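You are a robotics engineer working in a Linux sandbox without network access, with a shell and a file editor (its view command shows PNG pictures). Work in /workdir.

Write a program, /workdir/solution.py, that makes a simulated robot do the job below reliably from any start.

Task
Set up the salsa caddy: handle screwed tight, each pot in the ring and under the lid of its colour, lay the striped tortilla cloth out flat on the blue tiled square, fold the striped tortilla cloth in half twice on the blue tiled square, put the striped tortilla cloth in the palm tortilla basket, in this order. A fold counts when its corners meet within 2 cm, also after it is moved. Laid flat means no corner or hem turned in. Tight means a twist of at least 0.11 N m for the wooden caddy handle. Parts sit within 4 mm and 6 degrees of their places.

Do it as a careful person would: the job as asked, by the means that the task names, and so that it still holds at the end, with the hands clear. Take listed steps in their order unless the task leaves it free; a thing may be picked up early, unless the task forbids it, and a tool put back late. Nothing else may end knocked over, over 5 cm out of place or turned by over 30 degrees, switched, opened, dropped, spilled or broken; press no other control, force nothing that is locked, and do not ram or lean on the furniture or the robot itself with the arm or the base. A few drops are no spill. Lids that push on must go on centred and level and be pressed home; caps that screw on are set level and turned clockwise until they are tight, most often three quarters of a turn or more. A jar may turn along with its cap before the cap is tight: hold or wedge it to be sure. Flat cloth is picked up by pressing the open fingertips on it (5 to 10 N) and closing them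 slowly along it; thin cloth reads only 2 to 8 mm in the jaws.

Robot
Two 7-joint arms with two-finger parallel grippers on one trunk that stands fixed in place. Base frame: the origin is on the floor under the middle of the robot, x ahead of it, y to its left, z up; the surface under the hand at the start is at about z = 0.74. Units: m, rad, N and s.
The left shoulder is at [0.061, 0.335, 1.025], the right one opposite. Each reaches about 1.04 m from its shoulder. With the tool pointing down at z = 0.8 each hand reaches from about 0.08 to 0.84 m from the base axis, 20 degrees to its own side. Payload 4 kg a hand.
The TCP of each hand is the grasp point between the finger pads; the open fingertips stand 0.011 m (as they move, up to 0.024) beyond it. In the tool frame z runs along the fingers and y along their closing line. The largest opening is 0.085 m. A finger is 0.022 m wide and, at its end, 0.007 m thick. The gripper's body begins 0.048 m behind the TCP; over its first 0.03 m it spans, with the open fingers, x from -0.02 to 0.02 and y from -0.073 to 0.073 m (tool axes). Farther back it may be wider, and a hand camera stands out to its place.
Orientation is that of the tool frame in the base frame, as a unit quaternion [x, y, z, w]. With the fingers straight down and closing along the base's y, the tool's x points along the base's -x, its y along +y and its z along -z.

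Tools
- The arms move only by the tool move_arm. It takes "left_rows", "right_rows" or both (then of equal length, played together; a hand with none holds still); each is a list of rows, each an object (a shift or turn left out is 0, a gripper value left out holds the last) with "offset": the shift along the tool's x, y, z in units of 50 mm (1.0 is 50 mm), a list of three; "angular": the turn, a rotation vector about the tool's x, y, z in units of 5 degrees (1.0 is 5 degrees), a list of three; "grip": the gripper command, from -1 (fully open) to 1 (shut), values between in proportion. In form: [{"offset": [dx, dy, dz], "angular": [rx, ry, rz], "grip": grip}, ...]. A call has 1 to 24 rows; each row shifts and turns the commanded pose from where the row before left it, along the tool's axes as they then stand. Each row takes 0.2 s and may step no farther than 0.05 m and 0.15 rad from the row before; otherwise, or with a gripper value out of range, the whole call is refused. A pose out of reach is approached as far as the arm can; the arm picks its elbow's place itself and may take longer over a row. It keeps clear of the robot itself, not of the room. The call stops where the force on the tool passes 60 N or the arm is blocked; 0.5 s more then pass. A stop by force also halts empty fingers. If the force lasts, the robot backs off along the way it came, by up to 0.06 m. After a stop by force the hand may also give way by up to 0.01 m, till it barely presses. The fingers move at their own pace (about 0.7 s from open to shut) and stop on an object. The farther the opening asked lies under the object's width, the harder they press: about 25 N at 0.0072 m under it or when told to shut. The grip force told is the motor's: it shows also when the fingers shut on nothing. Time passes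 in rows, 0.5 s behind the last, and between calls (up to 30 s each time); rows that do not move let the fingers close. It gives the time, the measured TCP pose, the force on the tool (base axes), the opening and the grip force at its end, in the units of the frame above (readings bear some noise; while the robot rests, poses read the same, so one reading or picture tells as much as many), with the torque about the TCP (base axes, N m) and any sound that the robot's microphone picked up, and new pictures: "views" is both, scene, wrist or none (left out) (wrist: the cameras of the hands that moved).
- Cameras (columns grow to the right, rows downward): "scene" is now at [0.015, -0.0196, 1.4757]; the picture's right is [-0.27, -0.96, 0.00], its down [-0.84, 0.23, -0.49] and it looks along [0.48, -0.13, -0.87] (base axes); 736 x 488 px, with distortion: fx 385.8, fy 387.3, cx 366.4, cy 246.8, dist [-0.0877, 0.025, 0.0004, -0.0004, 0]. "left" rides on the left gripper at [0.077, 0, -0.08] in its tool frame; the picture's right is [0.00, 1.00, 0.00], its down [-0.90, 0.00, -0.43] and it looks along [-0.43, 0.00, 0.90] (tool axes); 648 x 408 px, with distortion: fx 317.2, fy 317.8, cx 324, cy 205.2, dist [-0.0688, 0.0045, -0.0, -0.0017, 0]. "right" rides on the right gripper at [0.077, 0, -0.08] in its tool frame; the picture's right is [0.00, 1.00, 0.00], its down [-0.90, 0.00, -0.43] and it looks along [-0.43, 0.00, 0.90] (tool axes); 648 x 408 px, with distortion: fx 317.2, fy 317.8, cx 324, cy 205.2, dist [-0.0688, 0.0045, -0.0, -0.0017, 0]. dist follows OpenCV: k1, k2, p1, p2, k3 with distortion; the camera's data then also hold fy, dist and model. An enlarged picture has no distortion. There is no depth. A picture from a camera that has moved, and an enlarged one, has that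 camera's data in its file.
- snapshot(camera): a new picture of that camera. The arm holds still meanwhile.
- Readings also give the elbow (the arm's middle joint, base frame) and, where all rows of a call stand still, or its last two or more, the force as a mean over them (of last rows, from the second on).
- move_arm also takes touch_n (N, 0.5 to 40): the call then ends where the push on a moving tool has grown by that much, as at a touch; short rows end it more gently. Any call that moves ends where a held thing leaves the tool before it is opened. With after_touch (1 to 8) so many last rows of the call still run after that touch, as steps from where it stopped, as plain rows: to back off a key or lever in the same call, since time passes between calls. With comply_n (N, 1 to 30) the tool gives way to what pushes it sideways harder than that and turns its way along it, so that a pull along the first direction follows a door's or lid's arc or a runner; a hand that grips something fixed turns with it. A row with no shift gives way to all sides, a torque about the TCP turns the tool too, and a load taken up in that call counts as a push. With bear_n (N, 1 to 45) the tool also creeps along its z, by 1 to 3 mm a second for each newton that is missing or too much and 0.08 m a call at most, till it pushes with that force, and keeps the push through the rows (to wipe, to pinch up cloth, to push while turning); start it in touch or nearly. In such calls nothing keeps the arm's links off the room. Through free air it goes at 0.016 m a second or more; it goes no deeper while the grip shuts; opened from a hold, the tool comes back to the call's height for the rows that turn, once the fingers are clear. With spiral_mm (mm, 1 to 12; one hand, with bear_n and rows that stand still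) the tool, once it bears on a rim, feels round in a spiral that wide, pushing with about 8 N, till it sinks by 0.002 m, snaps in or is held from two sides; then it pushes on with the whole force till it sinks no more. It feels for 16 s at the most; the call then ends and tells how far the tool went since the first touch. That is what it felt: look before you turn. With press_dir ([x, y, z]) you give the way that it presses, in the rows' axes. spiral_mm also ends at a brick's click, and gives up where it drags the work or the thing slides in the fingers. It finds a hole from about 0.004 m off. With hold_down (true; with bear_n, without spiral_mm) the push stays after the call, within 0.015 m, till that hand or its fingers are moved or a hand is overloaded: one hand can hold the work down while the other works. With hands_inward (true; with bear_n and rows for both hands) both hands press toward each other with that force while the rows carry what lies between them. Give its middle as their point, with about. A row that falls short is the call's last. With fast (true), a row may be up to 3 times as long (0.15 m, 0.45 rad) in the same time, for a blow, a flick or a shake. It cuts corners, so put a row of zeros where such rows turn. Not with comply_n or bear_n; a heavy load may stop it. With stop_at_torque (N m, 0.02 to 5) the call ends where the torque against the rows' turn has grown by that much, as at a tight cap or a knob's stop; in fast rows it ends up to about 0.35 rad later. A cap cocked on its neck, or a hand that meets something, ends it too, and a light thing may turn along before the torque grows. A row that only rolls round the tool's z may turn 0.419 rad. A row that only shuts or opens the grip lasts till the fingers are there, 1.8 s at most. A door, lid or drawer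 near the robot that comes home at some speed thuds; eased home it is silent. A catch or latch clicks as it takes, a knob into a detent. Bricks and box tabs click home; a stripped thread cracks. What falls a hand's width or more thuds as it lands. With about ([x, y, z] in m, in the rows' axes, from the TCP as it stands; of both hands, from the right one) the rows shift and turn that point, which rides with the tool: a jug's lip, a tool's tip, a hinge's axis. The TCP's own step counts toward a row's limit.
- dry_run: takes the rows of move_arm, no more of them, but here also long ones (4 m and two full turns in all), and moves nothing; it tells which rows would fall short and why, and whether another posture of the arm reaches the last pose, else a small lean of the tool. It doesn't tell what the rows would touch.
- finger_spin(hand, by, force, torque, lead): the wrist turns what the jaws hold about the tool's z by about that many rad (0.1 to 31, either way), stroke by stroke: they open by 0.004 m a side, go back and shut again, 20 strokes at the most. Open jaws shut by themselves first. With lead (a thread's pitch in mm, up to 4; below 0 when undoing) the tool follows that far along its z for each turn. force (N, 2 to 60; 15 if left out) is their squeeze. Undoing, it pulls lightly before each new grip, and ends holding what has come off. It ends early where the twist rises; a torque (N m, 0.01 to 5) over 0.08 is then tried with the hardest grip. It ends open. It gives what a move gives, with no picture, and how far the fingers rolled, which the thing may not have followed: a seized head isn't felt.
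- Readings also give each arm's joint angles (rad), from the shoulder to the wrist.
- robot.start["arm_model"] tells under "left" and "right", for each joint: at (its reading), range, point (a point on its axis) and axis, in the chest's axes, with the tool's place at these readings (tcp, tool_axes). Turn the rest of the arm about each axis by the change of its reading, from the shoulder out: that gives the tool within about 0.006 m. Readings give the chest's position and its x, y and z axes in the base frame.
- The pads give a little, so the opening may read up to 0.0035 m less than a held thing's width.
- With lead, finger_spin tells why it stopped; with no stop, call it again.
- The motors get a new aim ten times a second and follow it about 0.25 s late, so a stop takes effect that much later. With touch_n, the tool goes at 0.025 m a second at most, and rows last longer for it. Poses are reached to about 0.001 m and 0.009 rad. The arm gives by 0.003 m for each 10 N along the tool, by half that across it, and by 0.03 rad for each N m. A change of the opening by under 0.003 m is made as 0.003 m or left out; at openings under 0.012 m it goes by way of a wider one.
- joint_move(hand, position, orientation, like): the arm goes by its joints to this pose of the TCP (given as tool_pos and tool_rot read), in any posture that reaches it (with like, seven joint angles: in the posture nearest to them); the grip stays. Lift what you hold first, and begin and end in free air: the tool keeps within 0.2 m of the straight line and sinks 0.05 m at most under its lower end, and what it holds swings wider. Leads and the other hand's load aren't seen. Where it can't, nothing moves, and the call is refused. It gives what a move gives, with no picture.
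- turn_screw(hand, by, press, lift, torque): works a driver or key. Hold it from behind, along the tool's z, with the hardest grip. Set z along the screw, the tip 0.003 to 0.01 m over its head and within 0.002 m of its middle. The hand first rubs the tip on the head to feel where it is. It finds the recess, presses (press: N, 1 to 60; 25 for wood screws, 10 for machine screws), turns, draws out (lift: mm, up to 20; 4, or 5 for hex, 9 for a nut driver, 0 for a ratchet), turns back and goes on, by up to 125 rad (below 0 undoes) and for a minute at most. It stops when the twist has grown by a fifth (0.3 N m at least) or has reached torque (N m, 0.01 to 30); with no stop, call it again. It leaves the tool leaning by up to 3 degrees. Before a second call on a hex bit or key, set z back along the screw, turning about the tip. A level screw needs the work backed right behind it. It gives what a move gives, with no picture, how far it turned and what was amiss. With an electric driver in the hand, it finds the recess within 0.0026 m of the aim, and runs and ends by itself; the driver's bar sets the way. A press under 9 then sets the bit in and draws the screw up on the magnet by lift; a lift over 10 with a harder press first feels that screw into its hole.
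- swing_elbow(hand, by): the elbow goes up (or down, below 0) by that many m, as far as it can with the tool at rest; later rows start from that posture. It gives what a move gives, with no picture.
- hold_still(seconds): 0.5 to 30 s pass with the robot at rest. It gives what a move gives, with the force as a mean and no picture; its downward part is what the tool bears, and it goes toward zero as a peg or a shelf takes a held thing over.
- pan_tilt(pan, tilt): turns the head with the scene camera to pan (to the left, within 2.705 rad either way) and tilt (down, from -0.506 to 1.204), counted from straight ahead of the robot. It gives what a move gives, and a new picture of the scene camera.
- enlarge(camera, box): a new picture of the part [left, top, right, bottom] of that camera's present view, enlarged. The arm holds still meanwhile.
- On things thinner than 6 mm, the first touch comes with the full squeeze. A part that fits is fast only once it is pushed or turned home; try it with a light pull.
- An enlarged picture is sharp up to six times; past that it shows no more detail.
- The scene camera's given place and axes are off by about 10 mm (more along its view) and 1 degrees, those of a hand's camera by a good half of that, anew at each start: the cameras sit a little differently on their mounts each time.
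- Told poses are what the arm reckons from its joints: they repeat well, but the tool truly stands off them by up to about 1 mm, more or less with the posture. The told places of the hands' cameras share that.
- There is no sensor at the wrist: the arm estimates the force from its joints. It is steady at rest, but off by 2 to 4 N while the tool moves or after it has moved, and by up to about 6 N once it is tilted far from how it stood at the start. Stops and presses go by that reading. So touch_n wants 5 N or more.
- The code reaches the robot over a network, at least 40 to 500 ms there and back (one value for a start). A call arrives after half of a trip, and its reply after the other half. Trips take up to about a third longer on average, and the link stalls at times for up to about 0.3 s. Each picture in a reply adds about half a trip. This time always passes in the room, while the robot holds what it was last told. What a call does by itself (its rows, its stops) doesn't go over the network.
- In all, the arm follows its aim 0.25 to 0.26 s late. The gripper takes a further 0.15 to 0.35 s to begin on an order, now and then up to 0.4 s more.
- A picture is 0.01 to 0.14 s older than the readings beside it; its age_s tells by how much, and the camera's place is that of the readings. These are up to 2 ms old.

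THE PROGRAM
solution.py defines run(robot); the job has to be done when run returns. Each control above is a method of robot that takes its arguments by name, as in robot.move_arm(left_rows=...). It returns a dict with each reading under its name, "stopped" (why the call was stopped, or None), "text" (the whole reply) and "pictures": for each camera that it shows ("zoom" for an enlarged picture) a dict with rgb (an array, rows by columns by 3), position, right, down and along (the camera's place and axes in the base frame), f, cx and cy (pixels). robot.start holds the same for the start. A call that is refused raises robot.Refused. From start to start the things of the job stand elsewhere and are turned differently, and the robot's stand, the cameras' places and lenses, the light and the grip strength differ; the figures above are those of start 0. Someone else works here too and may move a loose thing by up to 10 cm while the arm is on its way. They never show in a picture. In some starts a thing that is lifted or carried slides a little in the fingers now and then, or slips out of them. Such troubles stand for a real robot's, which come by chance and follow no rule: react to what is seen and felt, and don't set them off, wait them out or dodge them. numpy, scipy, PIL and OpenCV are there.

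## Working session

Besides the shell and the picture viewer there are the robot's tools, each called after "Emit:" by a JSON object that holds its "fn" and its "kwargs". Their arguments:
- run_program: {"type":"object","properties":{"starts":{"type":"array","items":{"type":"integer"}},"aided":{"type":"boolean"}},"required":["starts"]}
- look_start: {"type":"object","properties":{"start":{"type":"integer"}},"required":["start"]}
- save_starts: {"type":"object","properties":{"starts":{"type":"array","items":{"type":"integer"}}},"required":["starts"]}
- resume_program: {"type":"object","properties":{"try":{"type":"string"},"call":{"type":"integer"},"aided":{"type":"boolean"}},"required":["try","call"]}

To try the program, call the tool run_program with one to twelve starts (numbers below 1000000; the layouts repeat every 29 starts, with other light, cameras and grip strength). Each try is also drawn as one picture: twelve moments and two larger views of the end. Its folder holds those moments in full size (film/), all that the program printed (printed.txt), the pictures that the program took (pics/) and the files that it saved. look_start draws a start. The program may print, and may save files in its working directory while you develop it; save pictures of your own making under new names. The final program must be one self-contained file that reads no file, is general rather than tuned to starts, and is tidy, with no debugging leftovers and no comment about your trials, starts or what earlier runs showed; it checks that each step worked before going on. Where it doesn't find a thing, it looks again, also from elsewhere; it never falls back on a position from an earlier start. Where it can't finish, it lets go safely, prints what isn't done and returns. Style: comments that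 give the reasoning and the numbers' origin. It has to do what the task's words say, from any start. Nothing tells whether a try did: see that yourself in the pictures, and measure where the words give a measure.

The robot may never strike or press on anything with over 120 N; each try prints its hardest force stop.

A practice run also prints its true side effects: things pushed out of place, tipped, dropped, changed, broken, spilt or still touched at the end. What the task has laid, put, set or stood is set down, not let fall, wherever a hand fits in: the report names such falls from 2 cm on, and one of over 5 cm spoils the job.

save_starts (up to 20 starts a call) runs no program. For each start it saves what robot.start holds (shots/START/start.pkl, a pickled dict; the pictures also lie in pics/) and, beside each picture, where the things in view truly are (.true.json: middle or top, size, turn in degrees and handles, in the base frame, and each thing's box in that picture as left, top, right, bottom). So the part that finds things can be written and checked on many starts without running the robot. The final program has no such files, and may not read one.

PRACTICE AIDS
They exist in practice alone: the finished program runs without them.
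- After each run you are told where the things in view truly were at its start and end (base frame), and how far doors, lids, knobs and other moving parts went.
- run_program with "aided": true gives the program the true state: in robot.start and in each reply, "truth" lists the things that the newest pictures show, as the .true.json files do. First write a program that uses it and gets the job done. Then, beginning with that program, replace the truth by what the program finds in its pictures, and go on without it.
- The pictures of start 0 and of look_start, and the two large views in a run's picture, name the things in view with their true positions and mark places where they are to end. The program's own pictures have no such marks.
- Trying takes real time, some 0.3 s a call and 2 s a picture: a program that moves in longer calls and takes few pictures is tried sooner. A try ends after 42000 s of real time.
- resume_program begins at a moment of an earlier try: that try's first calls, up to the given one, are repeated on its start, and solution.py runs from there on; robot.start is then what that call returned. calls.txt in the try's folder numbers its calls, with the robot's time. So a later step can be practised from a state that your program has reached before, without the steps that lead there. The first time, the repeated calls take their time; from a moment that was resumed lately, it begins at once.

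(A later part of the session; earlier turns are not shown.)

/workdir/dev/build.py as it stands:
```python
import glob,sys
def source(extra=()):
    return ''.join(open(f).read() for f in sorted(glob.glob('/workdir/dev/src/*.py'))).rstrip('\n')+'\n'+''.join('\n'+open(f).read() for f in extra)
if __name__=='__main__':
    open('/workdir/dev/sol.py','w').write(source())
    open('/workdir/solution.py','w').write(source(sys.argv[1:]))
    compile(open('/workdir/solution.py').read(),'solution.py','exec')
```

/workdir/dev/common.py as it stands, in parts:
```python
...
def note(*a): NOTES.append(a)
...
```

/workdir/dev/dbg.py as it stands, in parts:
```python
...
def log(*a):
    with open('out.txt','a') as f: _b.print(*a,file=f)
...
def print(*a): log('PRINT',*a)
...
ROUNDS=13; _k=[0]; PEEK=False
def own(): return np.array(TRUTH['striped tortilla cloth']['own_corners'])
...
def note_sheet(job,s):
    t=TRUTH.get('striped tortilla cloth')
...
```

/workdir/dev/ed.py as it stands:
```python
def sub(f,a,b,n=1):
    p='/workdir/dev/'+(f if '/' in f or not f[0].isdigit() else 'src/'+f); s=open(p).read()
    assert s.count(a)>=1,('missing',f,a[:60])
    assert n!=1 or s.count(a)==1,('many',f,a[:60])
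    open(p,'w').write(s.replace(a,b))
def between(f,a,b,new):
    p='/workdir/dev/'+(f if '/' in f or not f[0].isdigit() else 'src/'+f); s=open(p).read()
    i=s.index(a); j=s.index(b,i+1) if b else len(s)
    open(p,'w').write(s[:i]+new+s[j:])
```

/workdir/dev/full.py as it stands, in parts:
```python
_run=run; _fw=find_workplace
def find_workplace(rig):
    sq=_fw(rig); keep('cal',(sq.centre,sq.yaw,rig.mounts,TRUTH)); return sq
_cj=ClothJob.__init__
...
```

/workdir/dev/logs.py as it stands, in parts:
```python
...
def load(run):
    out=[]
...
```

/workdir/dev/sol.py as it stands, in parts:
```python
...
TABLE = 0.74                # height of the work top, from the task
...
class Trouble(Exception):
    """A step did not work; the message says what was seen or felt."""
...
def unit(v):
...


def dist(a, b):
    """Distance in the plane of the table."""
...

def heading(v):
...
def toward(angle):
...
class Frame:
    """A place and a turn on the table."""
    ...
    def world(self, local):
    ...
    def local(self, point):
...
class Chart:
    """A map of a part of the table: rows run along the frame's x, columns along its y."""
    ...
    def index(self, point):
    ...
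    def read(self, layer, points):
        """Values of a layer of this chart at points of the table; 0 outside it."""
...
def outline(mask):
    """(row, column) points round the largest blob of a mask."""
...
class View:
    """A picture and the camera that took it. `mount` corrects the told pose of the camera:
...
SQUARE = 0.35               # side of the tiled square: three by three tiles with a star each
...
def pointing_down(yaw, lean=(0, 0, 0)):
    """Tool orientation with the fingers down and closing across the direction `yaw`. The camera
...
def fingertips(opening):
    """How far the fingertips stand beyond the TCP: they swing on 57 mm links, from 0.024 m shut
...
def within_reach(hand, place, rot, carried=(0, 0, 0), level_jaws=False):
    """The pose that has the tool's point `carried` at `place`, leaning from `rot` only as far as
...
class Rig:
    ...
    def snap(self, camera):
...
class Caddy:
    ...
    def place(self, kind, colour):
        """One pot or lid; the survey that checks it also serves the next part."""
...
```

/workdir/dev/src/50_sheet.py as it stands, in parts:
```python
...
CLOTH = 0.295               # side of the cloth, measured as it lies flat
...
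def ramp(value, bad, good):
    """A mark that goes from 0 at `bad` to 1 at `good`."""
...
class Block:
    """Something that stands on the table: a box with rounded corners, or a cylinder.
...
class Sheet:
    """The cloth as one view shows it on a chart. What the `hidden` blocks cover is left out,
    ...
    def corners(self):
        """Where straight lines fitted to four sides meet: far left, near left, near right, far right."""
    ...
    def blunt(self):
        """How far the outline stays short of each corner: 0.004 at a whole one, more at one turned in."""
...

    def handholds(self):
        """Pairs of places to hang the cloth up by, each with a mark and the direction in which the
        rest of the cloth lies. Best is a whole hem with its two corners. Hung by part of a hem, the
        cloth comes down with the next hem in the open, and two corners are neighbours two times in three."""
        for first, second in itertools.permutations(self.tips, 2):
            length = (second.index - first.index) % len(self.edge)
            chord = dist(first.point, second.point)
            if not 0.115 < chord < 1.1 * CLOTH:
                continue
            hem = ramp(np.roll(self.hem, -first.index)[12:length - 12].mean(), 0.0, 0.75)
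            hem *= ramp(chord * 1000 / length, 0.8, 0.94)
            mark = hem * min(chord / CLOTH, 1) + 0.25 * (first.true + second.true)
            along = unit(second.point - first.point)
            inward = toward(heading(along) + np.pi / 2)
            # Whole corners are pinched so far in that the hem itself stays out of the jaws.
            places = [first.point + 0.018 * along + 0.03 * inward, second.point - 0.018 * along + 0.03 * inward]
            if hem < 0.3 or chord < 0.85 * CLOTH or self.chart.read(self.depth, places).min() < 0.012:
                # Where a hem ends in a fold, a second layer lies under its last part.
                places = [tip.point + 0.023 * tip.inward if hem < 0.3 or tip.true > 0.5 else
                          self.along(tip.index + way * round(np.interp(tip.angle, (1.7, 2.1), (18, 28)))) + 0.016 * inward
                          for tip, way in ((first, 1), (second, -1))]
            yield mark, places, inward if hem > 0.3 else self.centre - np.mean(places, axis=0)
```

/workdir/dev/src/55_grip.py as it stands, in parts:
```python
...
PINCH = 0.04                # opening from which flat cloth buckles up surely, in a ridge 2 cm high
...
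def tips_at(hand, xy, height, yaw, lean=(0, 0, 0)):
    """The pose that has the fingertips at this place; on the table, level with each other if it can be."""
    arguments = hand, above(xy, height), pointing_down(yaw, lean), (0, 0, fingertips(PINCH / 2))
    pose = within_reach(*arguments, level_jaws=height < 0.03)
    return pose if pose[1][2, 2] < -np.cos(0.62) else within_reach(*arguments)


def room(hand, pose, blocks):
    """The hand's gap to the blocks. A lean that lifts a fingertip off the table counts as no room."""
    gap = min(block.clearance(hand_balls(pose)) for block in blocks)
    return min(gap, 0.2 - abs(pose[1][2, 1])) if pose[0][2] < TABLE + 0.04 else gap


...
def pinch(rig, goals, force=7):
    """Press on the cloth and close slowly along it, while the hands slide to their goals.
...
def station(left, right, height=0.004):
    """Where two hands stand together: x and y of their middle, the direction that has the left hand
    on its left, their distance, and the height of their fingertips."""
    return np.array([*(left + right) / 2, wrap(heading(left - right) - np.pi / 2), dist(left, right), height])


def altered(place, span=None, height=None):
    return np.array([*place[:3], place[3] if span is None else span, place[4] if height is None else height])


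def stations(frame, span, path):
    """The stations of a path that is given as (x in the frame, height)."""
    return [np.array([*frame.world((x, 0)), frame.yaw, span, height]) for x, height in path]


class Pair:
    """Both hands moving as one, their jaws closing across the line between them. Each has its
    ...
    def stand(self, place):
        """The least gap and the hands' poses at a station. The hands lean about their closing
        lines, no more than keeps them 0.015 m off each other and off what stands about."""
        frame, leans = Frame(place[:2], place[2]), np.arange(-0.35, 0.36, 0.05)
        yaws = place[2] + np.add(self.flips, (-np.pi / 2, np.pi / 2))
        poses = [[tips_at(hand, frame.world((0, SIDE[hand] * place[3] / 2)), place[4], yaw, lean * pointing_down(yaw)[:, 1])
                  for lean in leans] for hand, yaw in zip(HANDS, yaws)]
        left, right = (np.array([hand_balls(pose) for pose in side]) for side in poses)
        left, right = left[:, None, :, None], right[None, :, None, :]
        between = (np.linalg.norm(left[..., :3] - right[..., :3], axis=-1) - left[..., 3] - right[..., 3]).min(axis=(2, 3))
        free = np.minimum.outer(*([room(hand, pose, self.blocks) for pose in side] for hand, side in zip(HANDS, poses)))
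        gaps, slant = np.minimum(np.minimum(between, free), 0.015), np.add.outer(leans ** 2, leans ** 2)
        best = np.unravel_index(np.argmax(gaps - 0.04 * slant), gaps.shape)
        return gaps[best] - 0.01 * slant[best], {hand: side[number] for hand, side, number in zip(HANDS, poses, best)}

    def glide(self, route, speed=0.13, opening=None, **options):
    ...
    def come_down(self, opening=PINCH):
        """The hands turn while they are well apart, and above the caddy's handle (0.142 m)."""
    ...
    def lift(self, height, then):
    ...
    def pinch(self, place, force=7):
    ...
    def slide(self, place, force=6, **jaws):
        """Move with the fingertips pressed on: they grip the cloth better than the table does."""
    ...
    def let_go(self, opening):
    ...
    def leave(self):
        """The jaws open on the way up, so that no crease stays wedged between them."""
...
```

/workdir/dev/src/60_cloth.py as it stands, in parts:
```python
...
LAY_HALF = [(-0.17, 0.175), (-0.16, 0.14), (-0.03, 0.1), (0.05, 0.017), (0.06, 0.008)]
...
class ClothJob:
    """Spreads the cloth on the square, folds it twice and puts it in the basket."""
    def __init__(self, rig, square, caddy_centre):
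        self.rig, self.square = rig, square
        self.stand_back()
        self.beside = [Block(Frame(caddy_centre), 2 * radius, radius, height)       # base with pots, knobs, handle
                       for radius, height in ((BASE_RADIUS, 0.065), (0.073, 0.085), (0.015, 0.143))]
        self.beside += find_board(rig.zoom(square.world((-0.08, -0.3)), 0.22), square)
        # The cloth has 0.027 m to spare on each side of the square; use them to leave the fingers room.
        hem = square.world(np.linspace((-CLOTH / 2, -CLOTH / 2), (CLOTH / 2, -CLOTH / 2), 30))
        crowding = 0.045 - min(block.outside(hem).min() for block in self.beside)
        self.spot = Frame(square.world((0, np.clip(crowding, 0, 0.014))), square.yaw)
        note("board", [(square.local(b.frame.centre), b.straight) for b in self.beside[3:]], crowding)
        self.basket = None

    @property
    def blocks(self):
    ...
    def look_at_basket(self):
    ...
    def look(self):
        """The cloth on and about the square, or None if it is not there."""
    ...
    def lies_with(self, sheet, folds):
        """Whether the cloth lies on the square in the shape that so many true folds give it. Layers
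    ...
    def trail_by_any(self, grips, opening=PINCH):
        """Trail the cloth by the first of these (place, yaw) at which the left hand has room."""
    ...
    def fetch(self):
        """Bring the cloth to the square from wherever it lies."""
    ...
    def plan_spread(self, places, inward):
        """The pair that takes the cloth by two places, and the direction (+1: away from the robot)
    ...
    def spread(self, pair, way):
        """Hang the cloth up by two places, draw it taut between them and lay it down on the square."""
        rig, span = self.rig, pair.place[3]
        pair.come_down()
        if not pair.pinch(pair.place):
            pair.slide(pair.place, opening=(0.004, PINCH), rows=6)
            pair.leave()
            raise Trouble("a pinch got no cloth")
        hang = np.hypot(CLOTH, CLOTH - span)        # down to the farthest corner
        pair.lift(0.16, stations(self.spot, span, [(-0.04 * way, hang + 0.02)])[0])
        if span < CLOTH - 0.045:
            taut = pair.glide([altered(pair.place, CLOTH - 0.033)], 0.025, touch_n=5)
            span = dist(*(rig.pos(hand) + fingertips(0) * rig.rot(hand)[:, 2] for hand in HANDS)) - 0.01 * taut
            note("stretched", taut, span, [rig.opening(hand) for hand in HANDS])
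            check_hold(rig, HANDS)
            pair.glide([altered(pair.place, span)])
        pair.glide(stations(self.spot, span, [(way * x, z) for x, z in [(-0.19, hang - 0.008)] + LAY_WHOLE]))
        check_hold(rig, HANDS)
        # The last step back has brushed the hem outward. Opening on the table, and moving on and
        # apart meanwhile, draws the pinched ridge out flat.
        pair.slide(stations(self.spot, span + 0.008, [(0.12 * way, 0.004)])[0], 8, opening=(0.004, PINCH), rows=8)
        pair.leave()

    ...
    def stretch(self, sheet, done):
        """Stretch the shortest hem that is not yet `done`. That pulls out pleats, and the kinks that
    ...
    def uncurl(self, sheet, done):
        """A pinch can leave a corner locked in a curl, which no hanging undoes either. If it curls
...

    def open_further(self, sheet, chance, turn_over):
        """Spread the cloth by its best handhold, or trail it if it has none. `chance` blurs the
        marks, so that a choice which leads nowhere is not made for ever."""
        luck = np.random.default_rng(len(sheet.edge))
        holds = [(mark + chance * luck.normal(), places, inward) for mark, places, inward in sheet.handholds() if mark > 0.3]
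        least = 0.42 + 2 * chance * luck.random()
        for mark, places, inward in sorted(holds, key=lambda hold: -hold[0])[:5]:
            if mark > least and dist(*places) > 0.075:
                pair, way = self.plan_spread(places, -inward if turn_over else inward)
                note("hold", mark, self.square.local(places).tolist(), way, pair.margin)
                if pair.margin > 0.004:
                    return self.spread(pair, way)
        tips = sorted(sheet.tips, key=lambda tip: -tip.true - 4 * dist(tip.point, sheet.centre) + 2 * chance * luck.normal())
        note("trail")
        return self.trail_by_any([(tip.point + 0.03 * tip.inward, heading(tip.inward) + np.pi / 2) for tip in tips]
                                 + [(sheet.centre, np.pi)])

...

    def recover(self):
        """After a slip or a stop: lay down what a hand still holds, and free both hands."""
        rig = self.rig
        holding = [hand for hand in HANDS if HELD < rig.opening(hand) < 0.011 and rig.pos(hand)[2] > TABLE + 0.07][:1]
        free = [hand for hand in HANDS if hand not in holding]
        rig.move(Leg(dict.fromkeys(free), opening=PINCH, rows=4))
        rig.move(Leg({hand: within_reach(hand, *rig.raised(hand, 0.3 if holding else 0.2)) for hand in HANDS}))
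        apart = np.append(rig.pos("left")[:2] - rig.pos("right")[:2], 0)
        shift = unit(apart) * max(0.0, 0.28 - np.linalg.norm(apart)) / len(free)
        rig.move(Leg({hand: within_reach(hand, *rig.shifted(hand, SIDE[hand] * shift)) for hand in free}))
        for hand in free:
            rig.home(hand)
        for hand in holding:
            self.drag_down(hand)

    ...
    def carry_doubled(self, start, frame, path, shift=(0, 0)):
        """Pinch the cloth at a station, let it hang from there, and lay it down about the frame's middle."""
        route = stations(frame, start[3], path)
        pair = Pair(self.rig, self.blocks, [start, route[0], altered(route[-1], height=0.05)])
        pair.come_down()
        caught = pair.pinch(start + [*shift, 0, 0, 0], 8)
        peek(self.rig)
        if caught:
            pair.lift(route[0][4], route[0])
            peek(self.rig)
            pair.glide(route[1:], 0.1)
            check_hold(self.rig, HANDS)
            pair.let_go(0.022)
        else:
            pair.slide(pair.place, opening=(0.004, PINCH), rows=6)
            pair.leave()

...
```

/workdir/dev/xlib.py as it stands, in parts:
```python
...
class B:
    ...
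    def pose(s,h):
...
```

```bash
cd /workdir/dev && python3 - <<'EOF'
from ed import *
between('50_sheet.py','    def handholds(self):',None,'''    def pinch_place(self, near, along):
        """The place nearest to `near` at which jaws that close across `along` stand well within the
        outline. A hem that gets into the jaws is squeezed into a lasting curl."""
        cells = self.chart.xy[self.mask & (np.linalg.norm(self.chart.xy - near, axis=-1) < 0.075)]
        margins = Frame((0, 0), heading(along)).world([(x, y) for x in (-0.011, 0.011) for y in (-0.03, 0.03)]
                                                      + [(-0.021, 0), (0.021, 0)])
        outside = (1 - self.chart.read(self.mask, cells[:, None] + margins)).sum(axis=1)
        return cells[np.argmin(np.linalg.norm(cells - near, axis=1) + 0.02 * outside)]

    def handholds(self):
        """Pairs of places to hang the cloth up by, each with a mark and the direction in which the
        rest of the cloth lies. Best is a whole hem with its two corners. Hung by part of a hem, the
        cloth comes down with the next hem in the open, and two corners are neighbours two times in three."""
        for first, second in itertools.permutations(self.tips, 2):
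            length = (second.index - first.index) % len(self.edge)
            chord = dist(first.point, second.point)
            if not 0.115 < chord < 1.1 * CLOTH:
                continue
            hem = ramp(np.roll(self.hem, -first.index)[12:length - 12].mean(), 0.0, 0.75)
            hem *= ramp(chord * 1000 / length, 0.8, 0.94)
            mark = hem * min(chord / CLOTH, 1) + 0.25 * (first.true + second.true)
            along = second.point - first.point
            if mark > 0.3:
                places = [self.pinch_place(tip.point, along) for tip in (first, second)]
                yield mark, places, toward(heading(along) + np.pi / 2) if hem > 0.3 else unit(self.centre - np.mean(places, axis=0))


''')
between('60_cloth.py','    def open_further(','    def recover(self):','''    def open_further(self, sheet, chance):
        """Spread the cloth by its best handhold, or trail it if it has none. The hem that was held
        last may lie turned in, which can't be told by its looks; its marks are lowered. `chance`
        blurs the marks, so that a choice which leads nowhere is not made for ever."""
        luck = np.random.default_rng(len(sheet.edge))
        holds = [(mark + 0.2 * min(self.lead @ inward, 0) + chance * luck.normal(), places, inward)
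                 for mark, places, inward in sheet.handholds()]
        least, self.lead = 0.42 + 2 * chance * luck.random(), np.zeros(2)
        for mark, places, inward in sorted(holds, key=lambda hold: -hold[0])[:5]:
            if mark > least and dist(*places) > 0.075:
                pair, way = self.plan_spread(places, inward)
                note("hold", mark, self.square.local(places).tolist(), way, pair.margin)
                if pair.margin > 0.004:
                    self.lead = way * self.spot.axes[0]
                    return self.spread(pair, way)
        tips = sorted(sheet.tips, key=lambda tip: -tip.true - 4 * dist(tip.point, sheet.centre) + 2 * chance * luck.normal())
        note("trail")
        return self.trail_by_any([(tip.point + 0.055 * tip.inward, heading(tip.inward) + np.pi / 2) for tip in tips]
                                 + [(sheet.centre, np.pi)])

    def flatten(self):
        best, idle, done = 0, 0, set()
        for _ in range(ROUNDS):
            sheet = self.look()
            self.look_at_basket()
            note_sheet(self, sheet)
            try:
                if sheet is None or np.abs(self.square.local(sheet.centre)).max() > SQUARE / 2:
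                    self.fetch()
                elif sheet.open > 0.85 and (sheet.blunt.max() < 0.025 and self.stretch(sheet, done) or self.uncurl(sheet, done)):
                    continue
                elif self.lies_with(sheet, 0):
                    return sheet
                else:
                    best, idle = (sheet.open, 0) if sheet.open > best + 0.03 or idle > 4 else (best, idle + 1)
                    done.clear()
                    self.open_further(sheet, 0.03 + idle * (0.1 if sheet.open < 0.75 else 0.03))
            except Trouble as trouble:
                print(f"flatten: {trouble}")
                self.recover()
        raise Trouble("the cloth did not come to lie flat")

''')
sub('60_cloth.py','''        self.basket = None
''','''        self.basket = None
        self.lead = np.zeros(2)     # the side at which the hem that was held last has come to lie
''')
sub('60_cloth.py','''        if span < CLOTH - 0.045:
            taut = pair.glide([altered(pair.place, CLOTH - 0.033)], 0.025, touch_n=5)''','''        if span < CLOTH - 0.055:
            taut = pair.glide([altered(pair.place, CLOTH - 0.04)], 0.025, touch_n=5)''')
# pitch
sub('55_grip.py','''    pose = within_reach(*arguments, level_jaws=height < 0.03)''','''    pose = within_reach(*arguments, level_jaws=height < 0.03 and abs(arguments[2][2, 1]) < 0.01)''')
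sub('55_grip.py','''    on its left, their distance, and the height of their fingertips."""''','''    on its left, their distance, the height of their fingertips, and how far they lean ahead."""''')
sub('55_grip.py','dist(left, right), height])','dist(left, right), height, 0])')
sub('55_grip.py','if height is None else height])','if height is None else height, place[5]])')
sub('55_grip.py','''is given as (x in the frame, height)."""
    return [np.array([*frame.world((x, 0)), frame.yaw, span, height]) for x, height in path]''','''is given as (x in the frame, height) or (x, height, lean)."""
    return [np.array([*frame.world((x, 0)), frame.yaw, span, height, sum(lean)]) for x, height, *lean in path]''')
sub('55_grip.py','''place[4], yaw, lean * pointing_down(yaw)[:, 1])
                  for lean in leans]''','''place[4], yaw,
                          lean * pointing_down(yaw)[:, 1] + place[5] * np.append(frame.axes[1], 0))
                  for lean in leans]''')
sub('55_grip.py','''    return min(gap, 0.2 - abs(pose[1][2, 1])) if pose[0][2] < TABLE + 0.04 else gap''','''    return min(gap, 0.2 - abs(pose[1][2, 1])) if (pose[0] + fingertips(0) * pose[1][:, 2])[2] < TABLE + 0.0075 else gap''')
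EOF
cat > x1.py <<'EOF'
VAR=[[(-0.16, 0.14), (-0.03, 0.1), (0.05, 0.017), (0.06, 0.008)],
 [(-0.19,0.14), (-0.08,0.1), (0.0,0.017), (0.01,0.008), (0.06,0.008)],
 [(-0.16, 0.14), (-0.03, 0.1,.2), (0.05, 0.02,.5), (0.06, 0.011,.5)],
 [(-0.16, 0.14), (0.06, 0.008)],
 [(-0.12, 0.14), (-0.04, 0.11), (0.05, 0.02), (0.06, 0.008)]]
def gaps(rig,fr,tag):
    rig.snap('left'); o=own(); c=np.c_[fr.local(o),o[:,2]]; c=(c-c.mean(0))*1e3
    log('NOTE inhand',tag,'gap %d'%np.linalg.norm(c[:,None]-c,axis=2).max(),c.round().astype(int).T.tolist())
def fold_second(self,sheet):
    rig=self.rig
    left, right = sheet.corners[[0, 1]].mean(axis=0), sheet.corners[[2, 3]].mean(axis=0)
    across = unit(right - left); start=station(left + 0.026 * across, right - 0.016 * across)
    route = stations(self.spot, start[3], LAY_HALF)
    pair = Pair(rig, self.blocks, [start, route[0], altered(route[-1], height=0.05)])
    pair.come_down()
    if not pair.pinch(start, 8):
        pair.slide(pair.place, opening=(0.004, PINCH), rows=6); pair.leave(); return
    k=int(rig.state['clock']*10)%5
    for i in range(5):
        v=(k+i)%5
        pair.place[5]=0
        if i: pair.glide(stations(self.spot,start[3],[(-.02,.17)]))
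        pair.lift(route[0][4], route[0])
        if i in (0,4): gaps(rig,self.spot,'hang')
        pair.glide(stations(self.spot,start[3],VAR[v]),.1); gaps(rig,self.spot,'V%d'%v)
    pair.let_go(0.022)
ClothJob.fold_second=fold_second
class Enough(Exception): pass
_lk=ClothJob.look; LIMIT=17
def _dlk(self):
    if _k[0]>=LIMIT: raise Enough()
    return _lk(self)
ClothJob.look=_dlk; ROUNDS=30
EOF
python3 build.py dbg.py z7.py x1.py; cat > t2.py <<'EOF'
from common import *
run='/workdir/runs/028_start73'
c,y,m,T=pickle.load(open(run+'/cal.pkl','rb')); sq=Frame(c,y)
for k in (2,3,4,9):
    tag,p,t=pickle.load(open(run+'/look%02d.pkl'%k,'rb')); v=View(p,'scene',m['scene']); t0=time.time()
    s=Sheet(v,Chart(sq, (-0.21, 0.25), (-0.25, 0.3), 0.0015))
    for h in s.handholds(): print(k,round(h[0],2),(sq.local(h[1])*1e3).round().tolist(),h[2])
    print(time.time()-t0,(sq.local(s.corners)*1e3).round().tolist())
p=Pair(None,[Block(Frame((2,2)),.1,0,.1)],[station(np.array([.5,.05]),np.array([.5,-.05]))])
print(p.stand(stations(Frame((.45,0)),.1,[(.06,.011,.5)])[0]))
EOF
python3 t2.py
```

```text
2 0.54 [[65.0, 147.0], [-3.0, 32.0]] [ 0.902 -0.431]
0.08426737785339355 [[165.0, 68.0], [61.0, 202.0], [-31.0, 16.0], [102.0, -36.0]]
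3 0.79 [[-106.0, -79.0], [77.0, -105.0]] [0.204 0.979]
3 0.4 [[-104.0, -79.0], [102.0, 7.0]] [-0.575  0.818]
3 0.4 [[-101.0, -89.0], [-102.0, 59.0]] [ 0.995 -0.099]
3 0.68 [[-102.0, -80.0], [76.0, -106.0]] [0.132 0.991]
3 0.4 [[77.0, -105.0], [-106.0, -79.0]] [0.088 0.996]
3 1.07 [[64.0, -112.0], [101.0, 16.0]] [-0.97   0.243]
3 0.5 [[72.0, -105.0], [-105.0, 50.0]] [0.939 0.344]
3 0.4 [[102.0, 7.0], [-104.0, -79.0]] [-0.575  0.818]
3 0.5 [[101.0, 16.0], [64.0, -112.0]] [-0.968  0.25 ]
3 1.41 [[108.0, 2.0], [-113.0, 45.0]] [-0.188 -0.982]
3 0.81 [[-102.0, 59.0], [-101.0, -89.0]] [ 0.999 -0.048]
3 0.38 [[-101.0, 59.0], [-99.0, -88.0]] [ 0.994 -0.109]
3 0.5 [[-105.0, 50.0], [72.0, -105.0]] [0.939 0.344]
3 0.5 [[-113.0, 45.0], [108.0, 2.0]] [-0.137 -0.991]
0.19753217697143555 [[140.0, 35.0], [-135.0, 90.0], [-127.0, -97.0], [88.0, -138.0]]
4 1.35 [[-113.0, -100.0], [98.0, -101.0]] [0.013 1.   ]
4 0.5 [[-102.0, -110.0], [-61.0, 116.0]] [ 0.998 -0.066]
4 0.5 [[98.0, -101.0], [-113.0, -100.0]] [0.15  0.989]
4 1.37 [[87.0, -113.0], [114.0, 116.0]] [-0.997  0.078]
4 0.5 [[114.0, 116.0], [87.0, -113.0]] [-0.999 -0.049]
4 0.74 [[124.0, 113.0], [-73.0, 105.0]] [ 0.058 -0.998]
4 0.34 [[81.0, 93.0], [-74.0, 104.0]] [ 0.036 -0.999]
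4 1.37 [[-61.0, 116.0], [-102.0, -110.0]] [ 0.986 -0.165]
4 0.5 [[-73.0, 105.0], [124.0, 113.0]] [-0.158 -0.987]
4 1.01 [[-66.0, 93.0], [-102.0, -110.0]] [ 0.988 -0.155]
0.1567249298095703 [[146.0, 131.0], [-89.0, 135.0], [-144.0, -130.0], [114.0, -137.0]]
9 1.46 [[-120.0, -112.0], [126.0, -109.0]] [-0.015  1.   ]
9 0.5 [[-111.0, -123.0], [-113.0, 127.0]] [1.    0.019]
9 0.5 [[126.0, -109.0], [-120.0, -112.0]] [-0.011  1.   ]
9 1.48 [[117.0, -121.0], [116.0, 131.0]] [-1.    -0.012]
9 0.5 [[116.0, 131.0], [117.0, -121.0]] [-1.    -0.009]
9 1.46 [[125.0, 122.0], [-123.0, 119.0]] [ 0.006 -1.   ]
9 1.48 [[-113.0, 127.0], [-111.0, -123.0]] [1.    0.003]
9 0.5 [[-123.0, 119.0], [125.0, 122.0]] [ 0.01 -1.  ]
0.13677597045898438 [[145.0, 152.0], [-145.0, 148.0], [-141.0, -144.0], [147.0, -140.0]]
(np.float64(0.01375), {'left': (array([0.521, 0.056, 0.771]), array([[-0.061,  0.878, -0.474],
       [ 0.97 , -0.061, -0.237],
       [-0.237, -0.474, -0.848]])), 'right': (array([ 0.521, -0.056,  0.771]), array([[-0.061, -0.878, -0.474],
       [-0.97 , -0.061,  0.237],
       [-0.237,  0.474, -0.848]]))})
```

```bash
cd /workdir/dev && python3 - <<'EOF'
from ed import *
sub('60_cloth.py','start + [*shift, 0, 0, 0]','start + [*shift, 0, 0, 0, 0]')
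s=open('x1.py').read(); open('x1.py','w').write(s[:s.index('class Enough')])
EOF
python3 build.py dbg.py full.py x1.py
```

```text
(no output)
```

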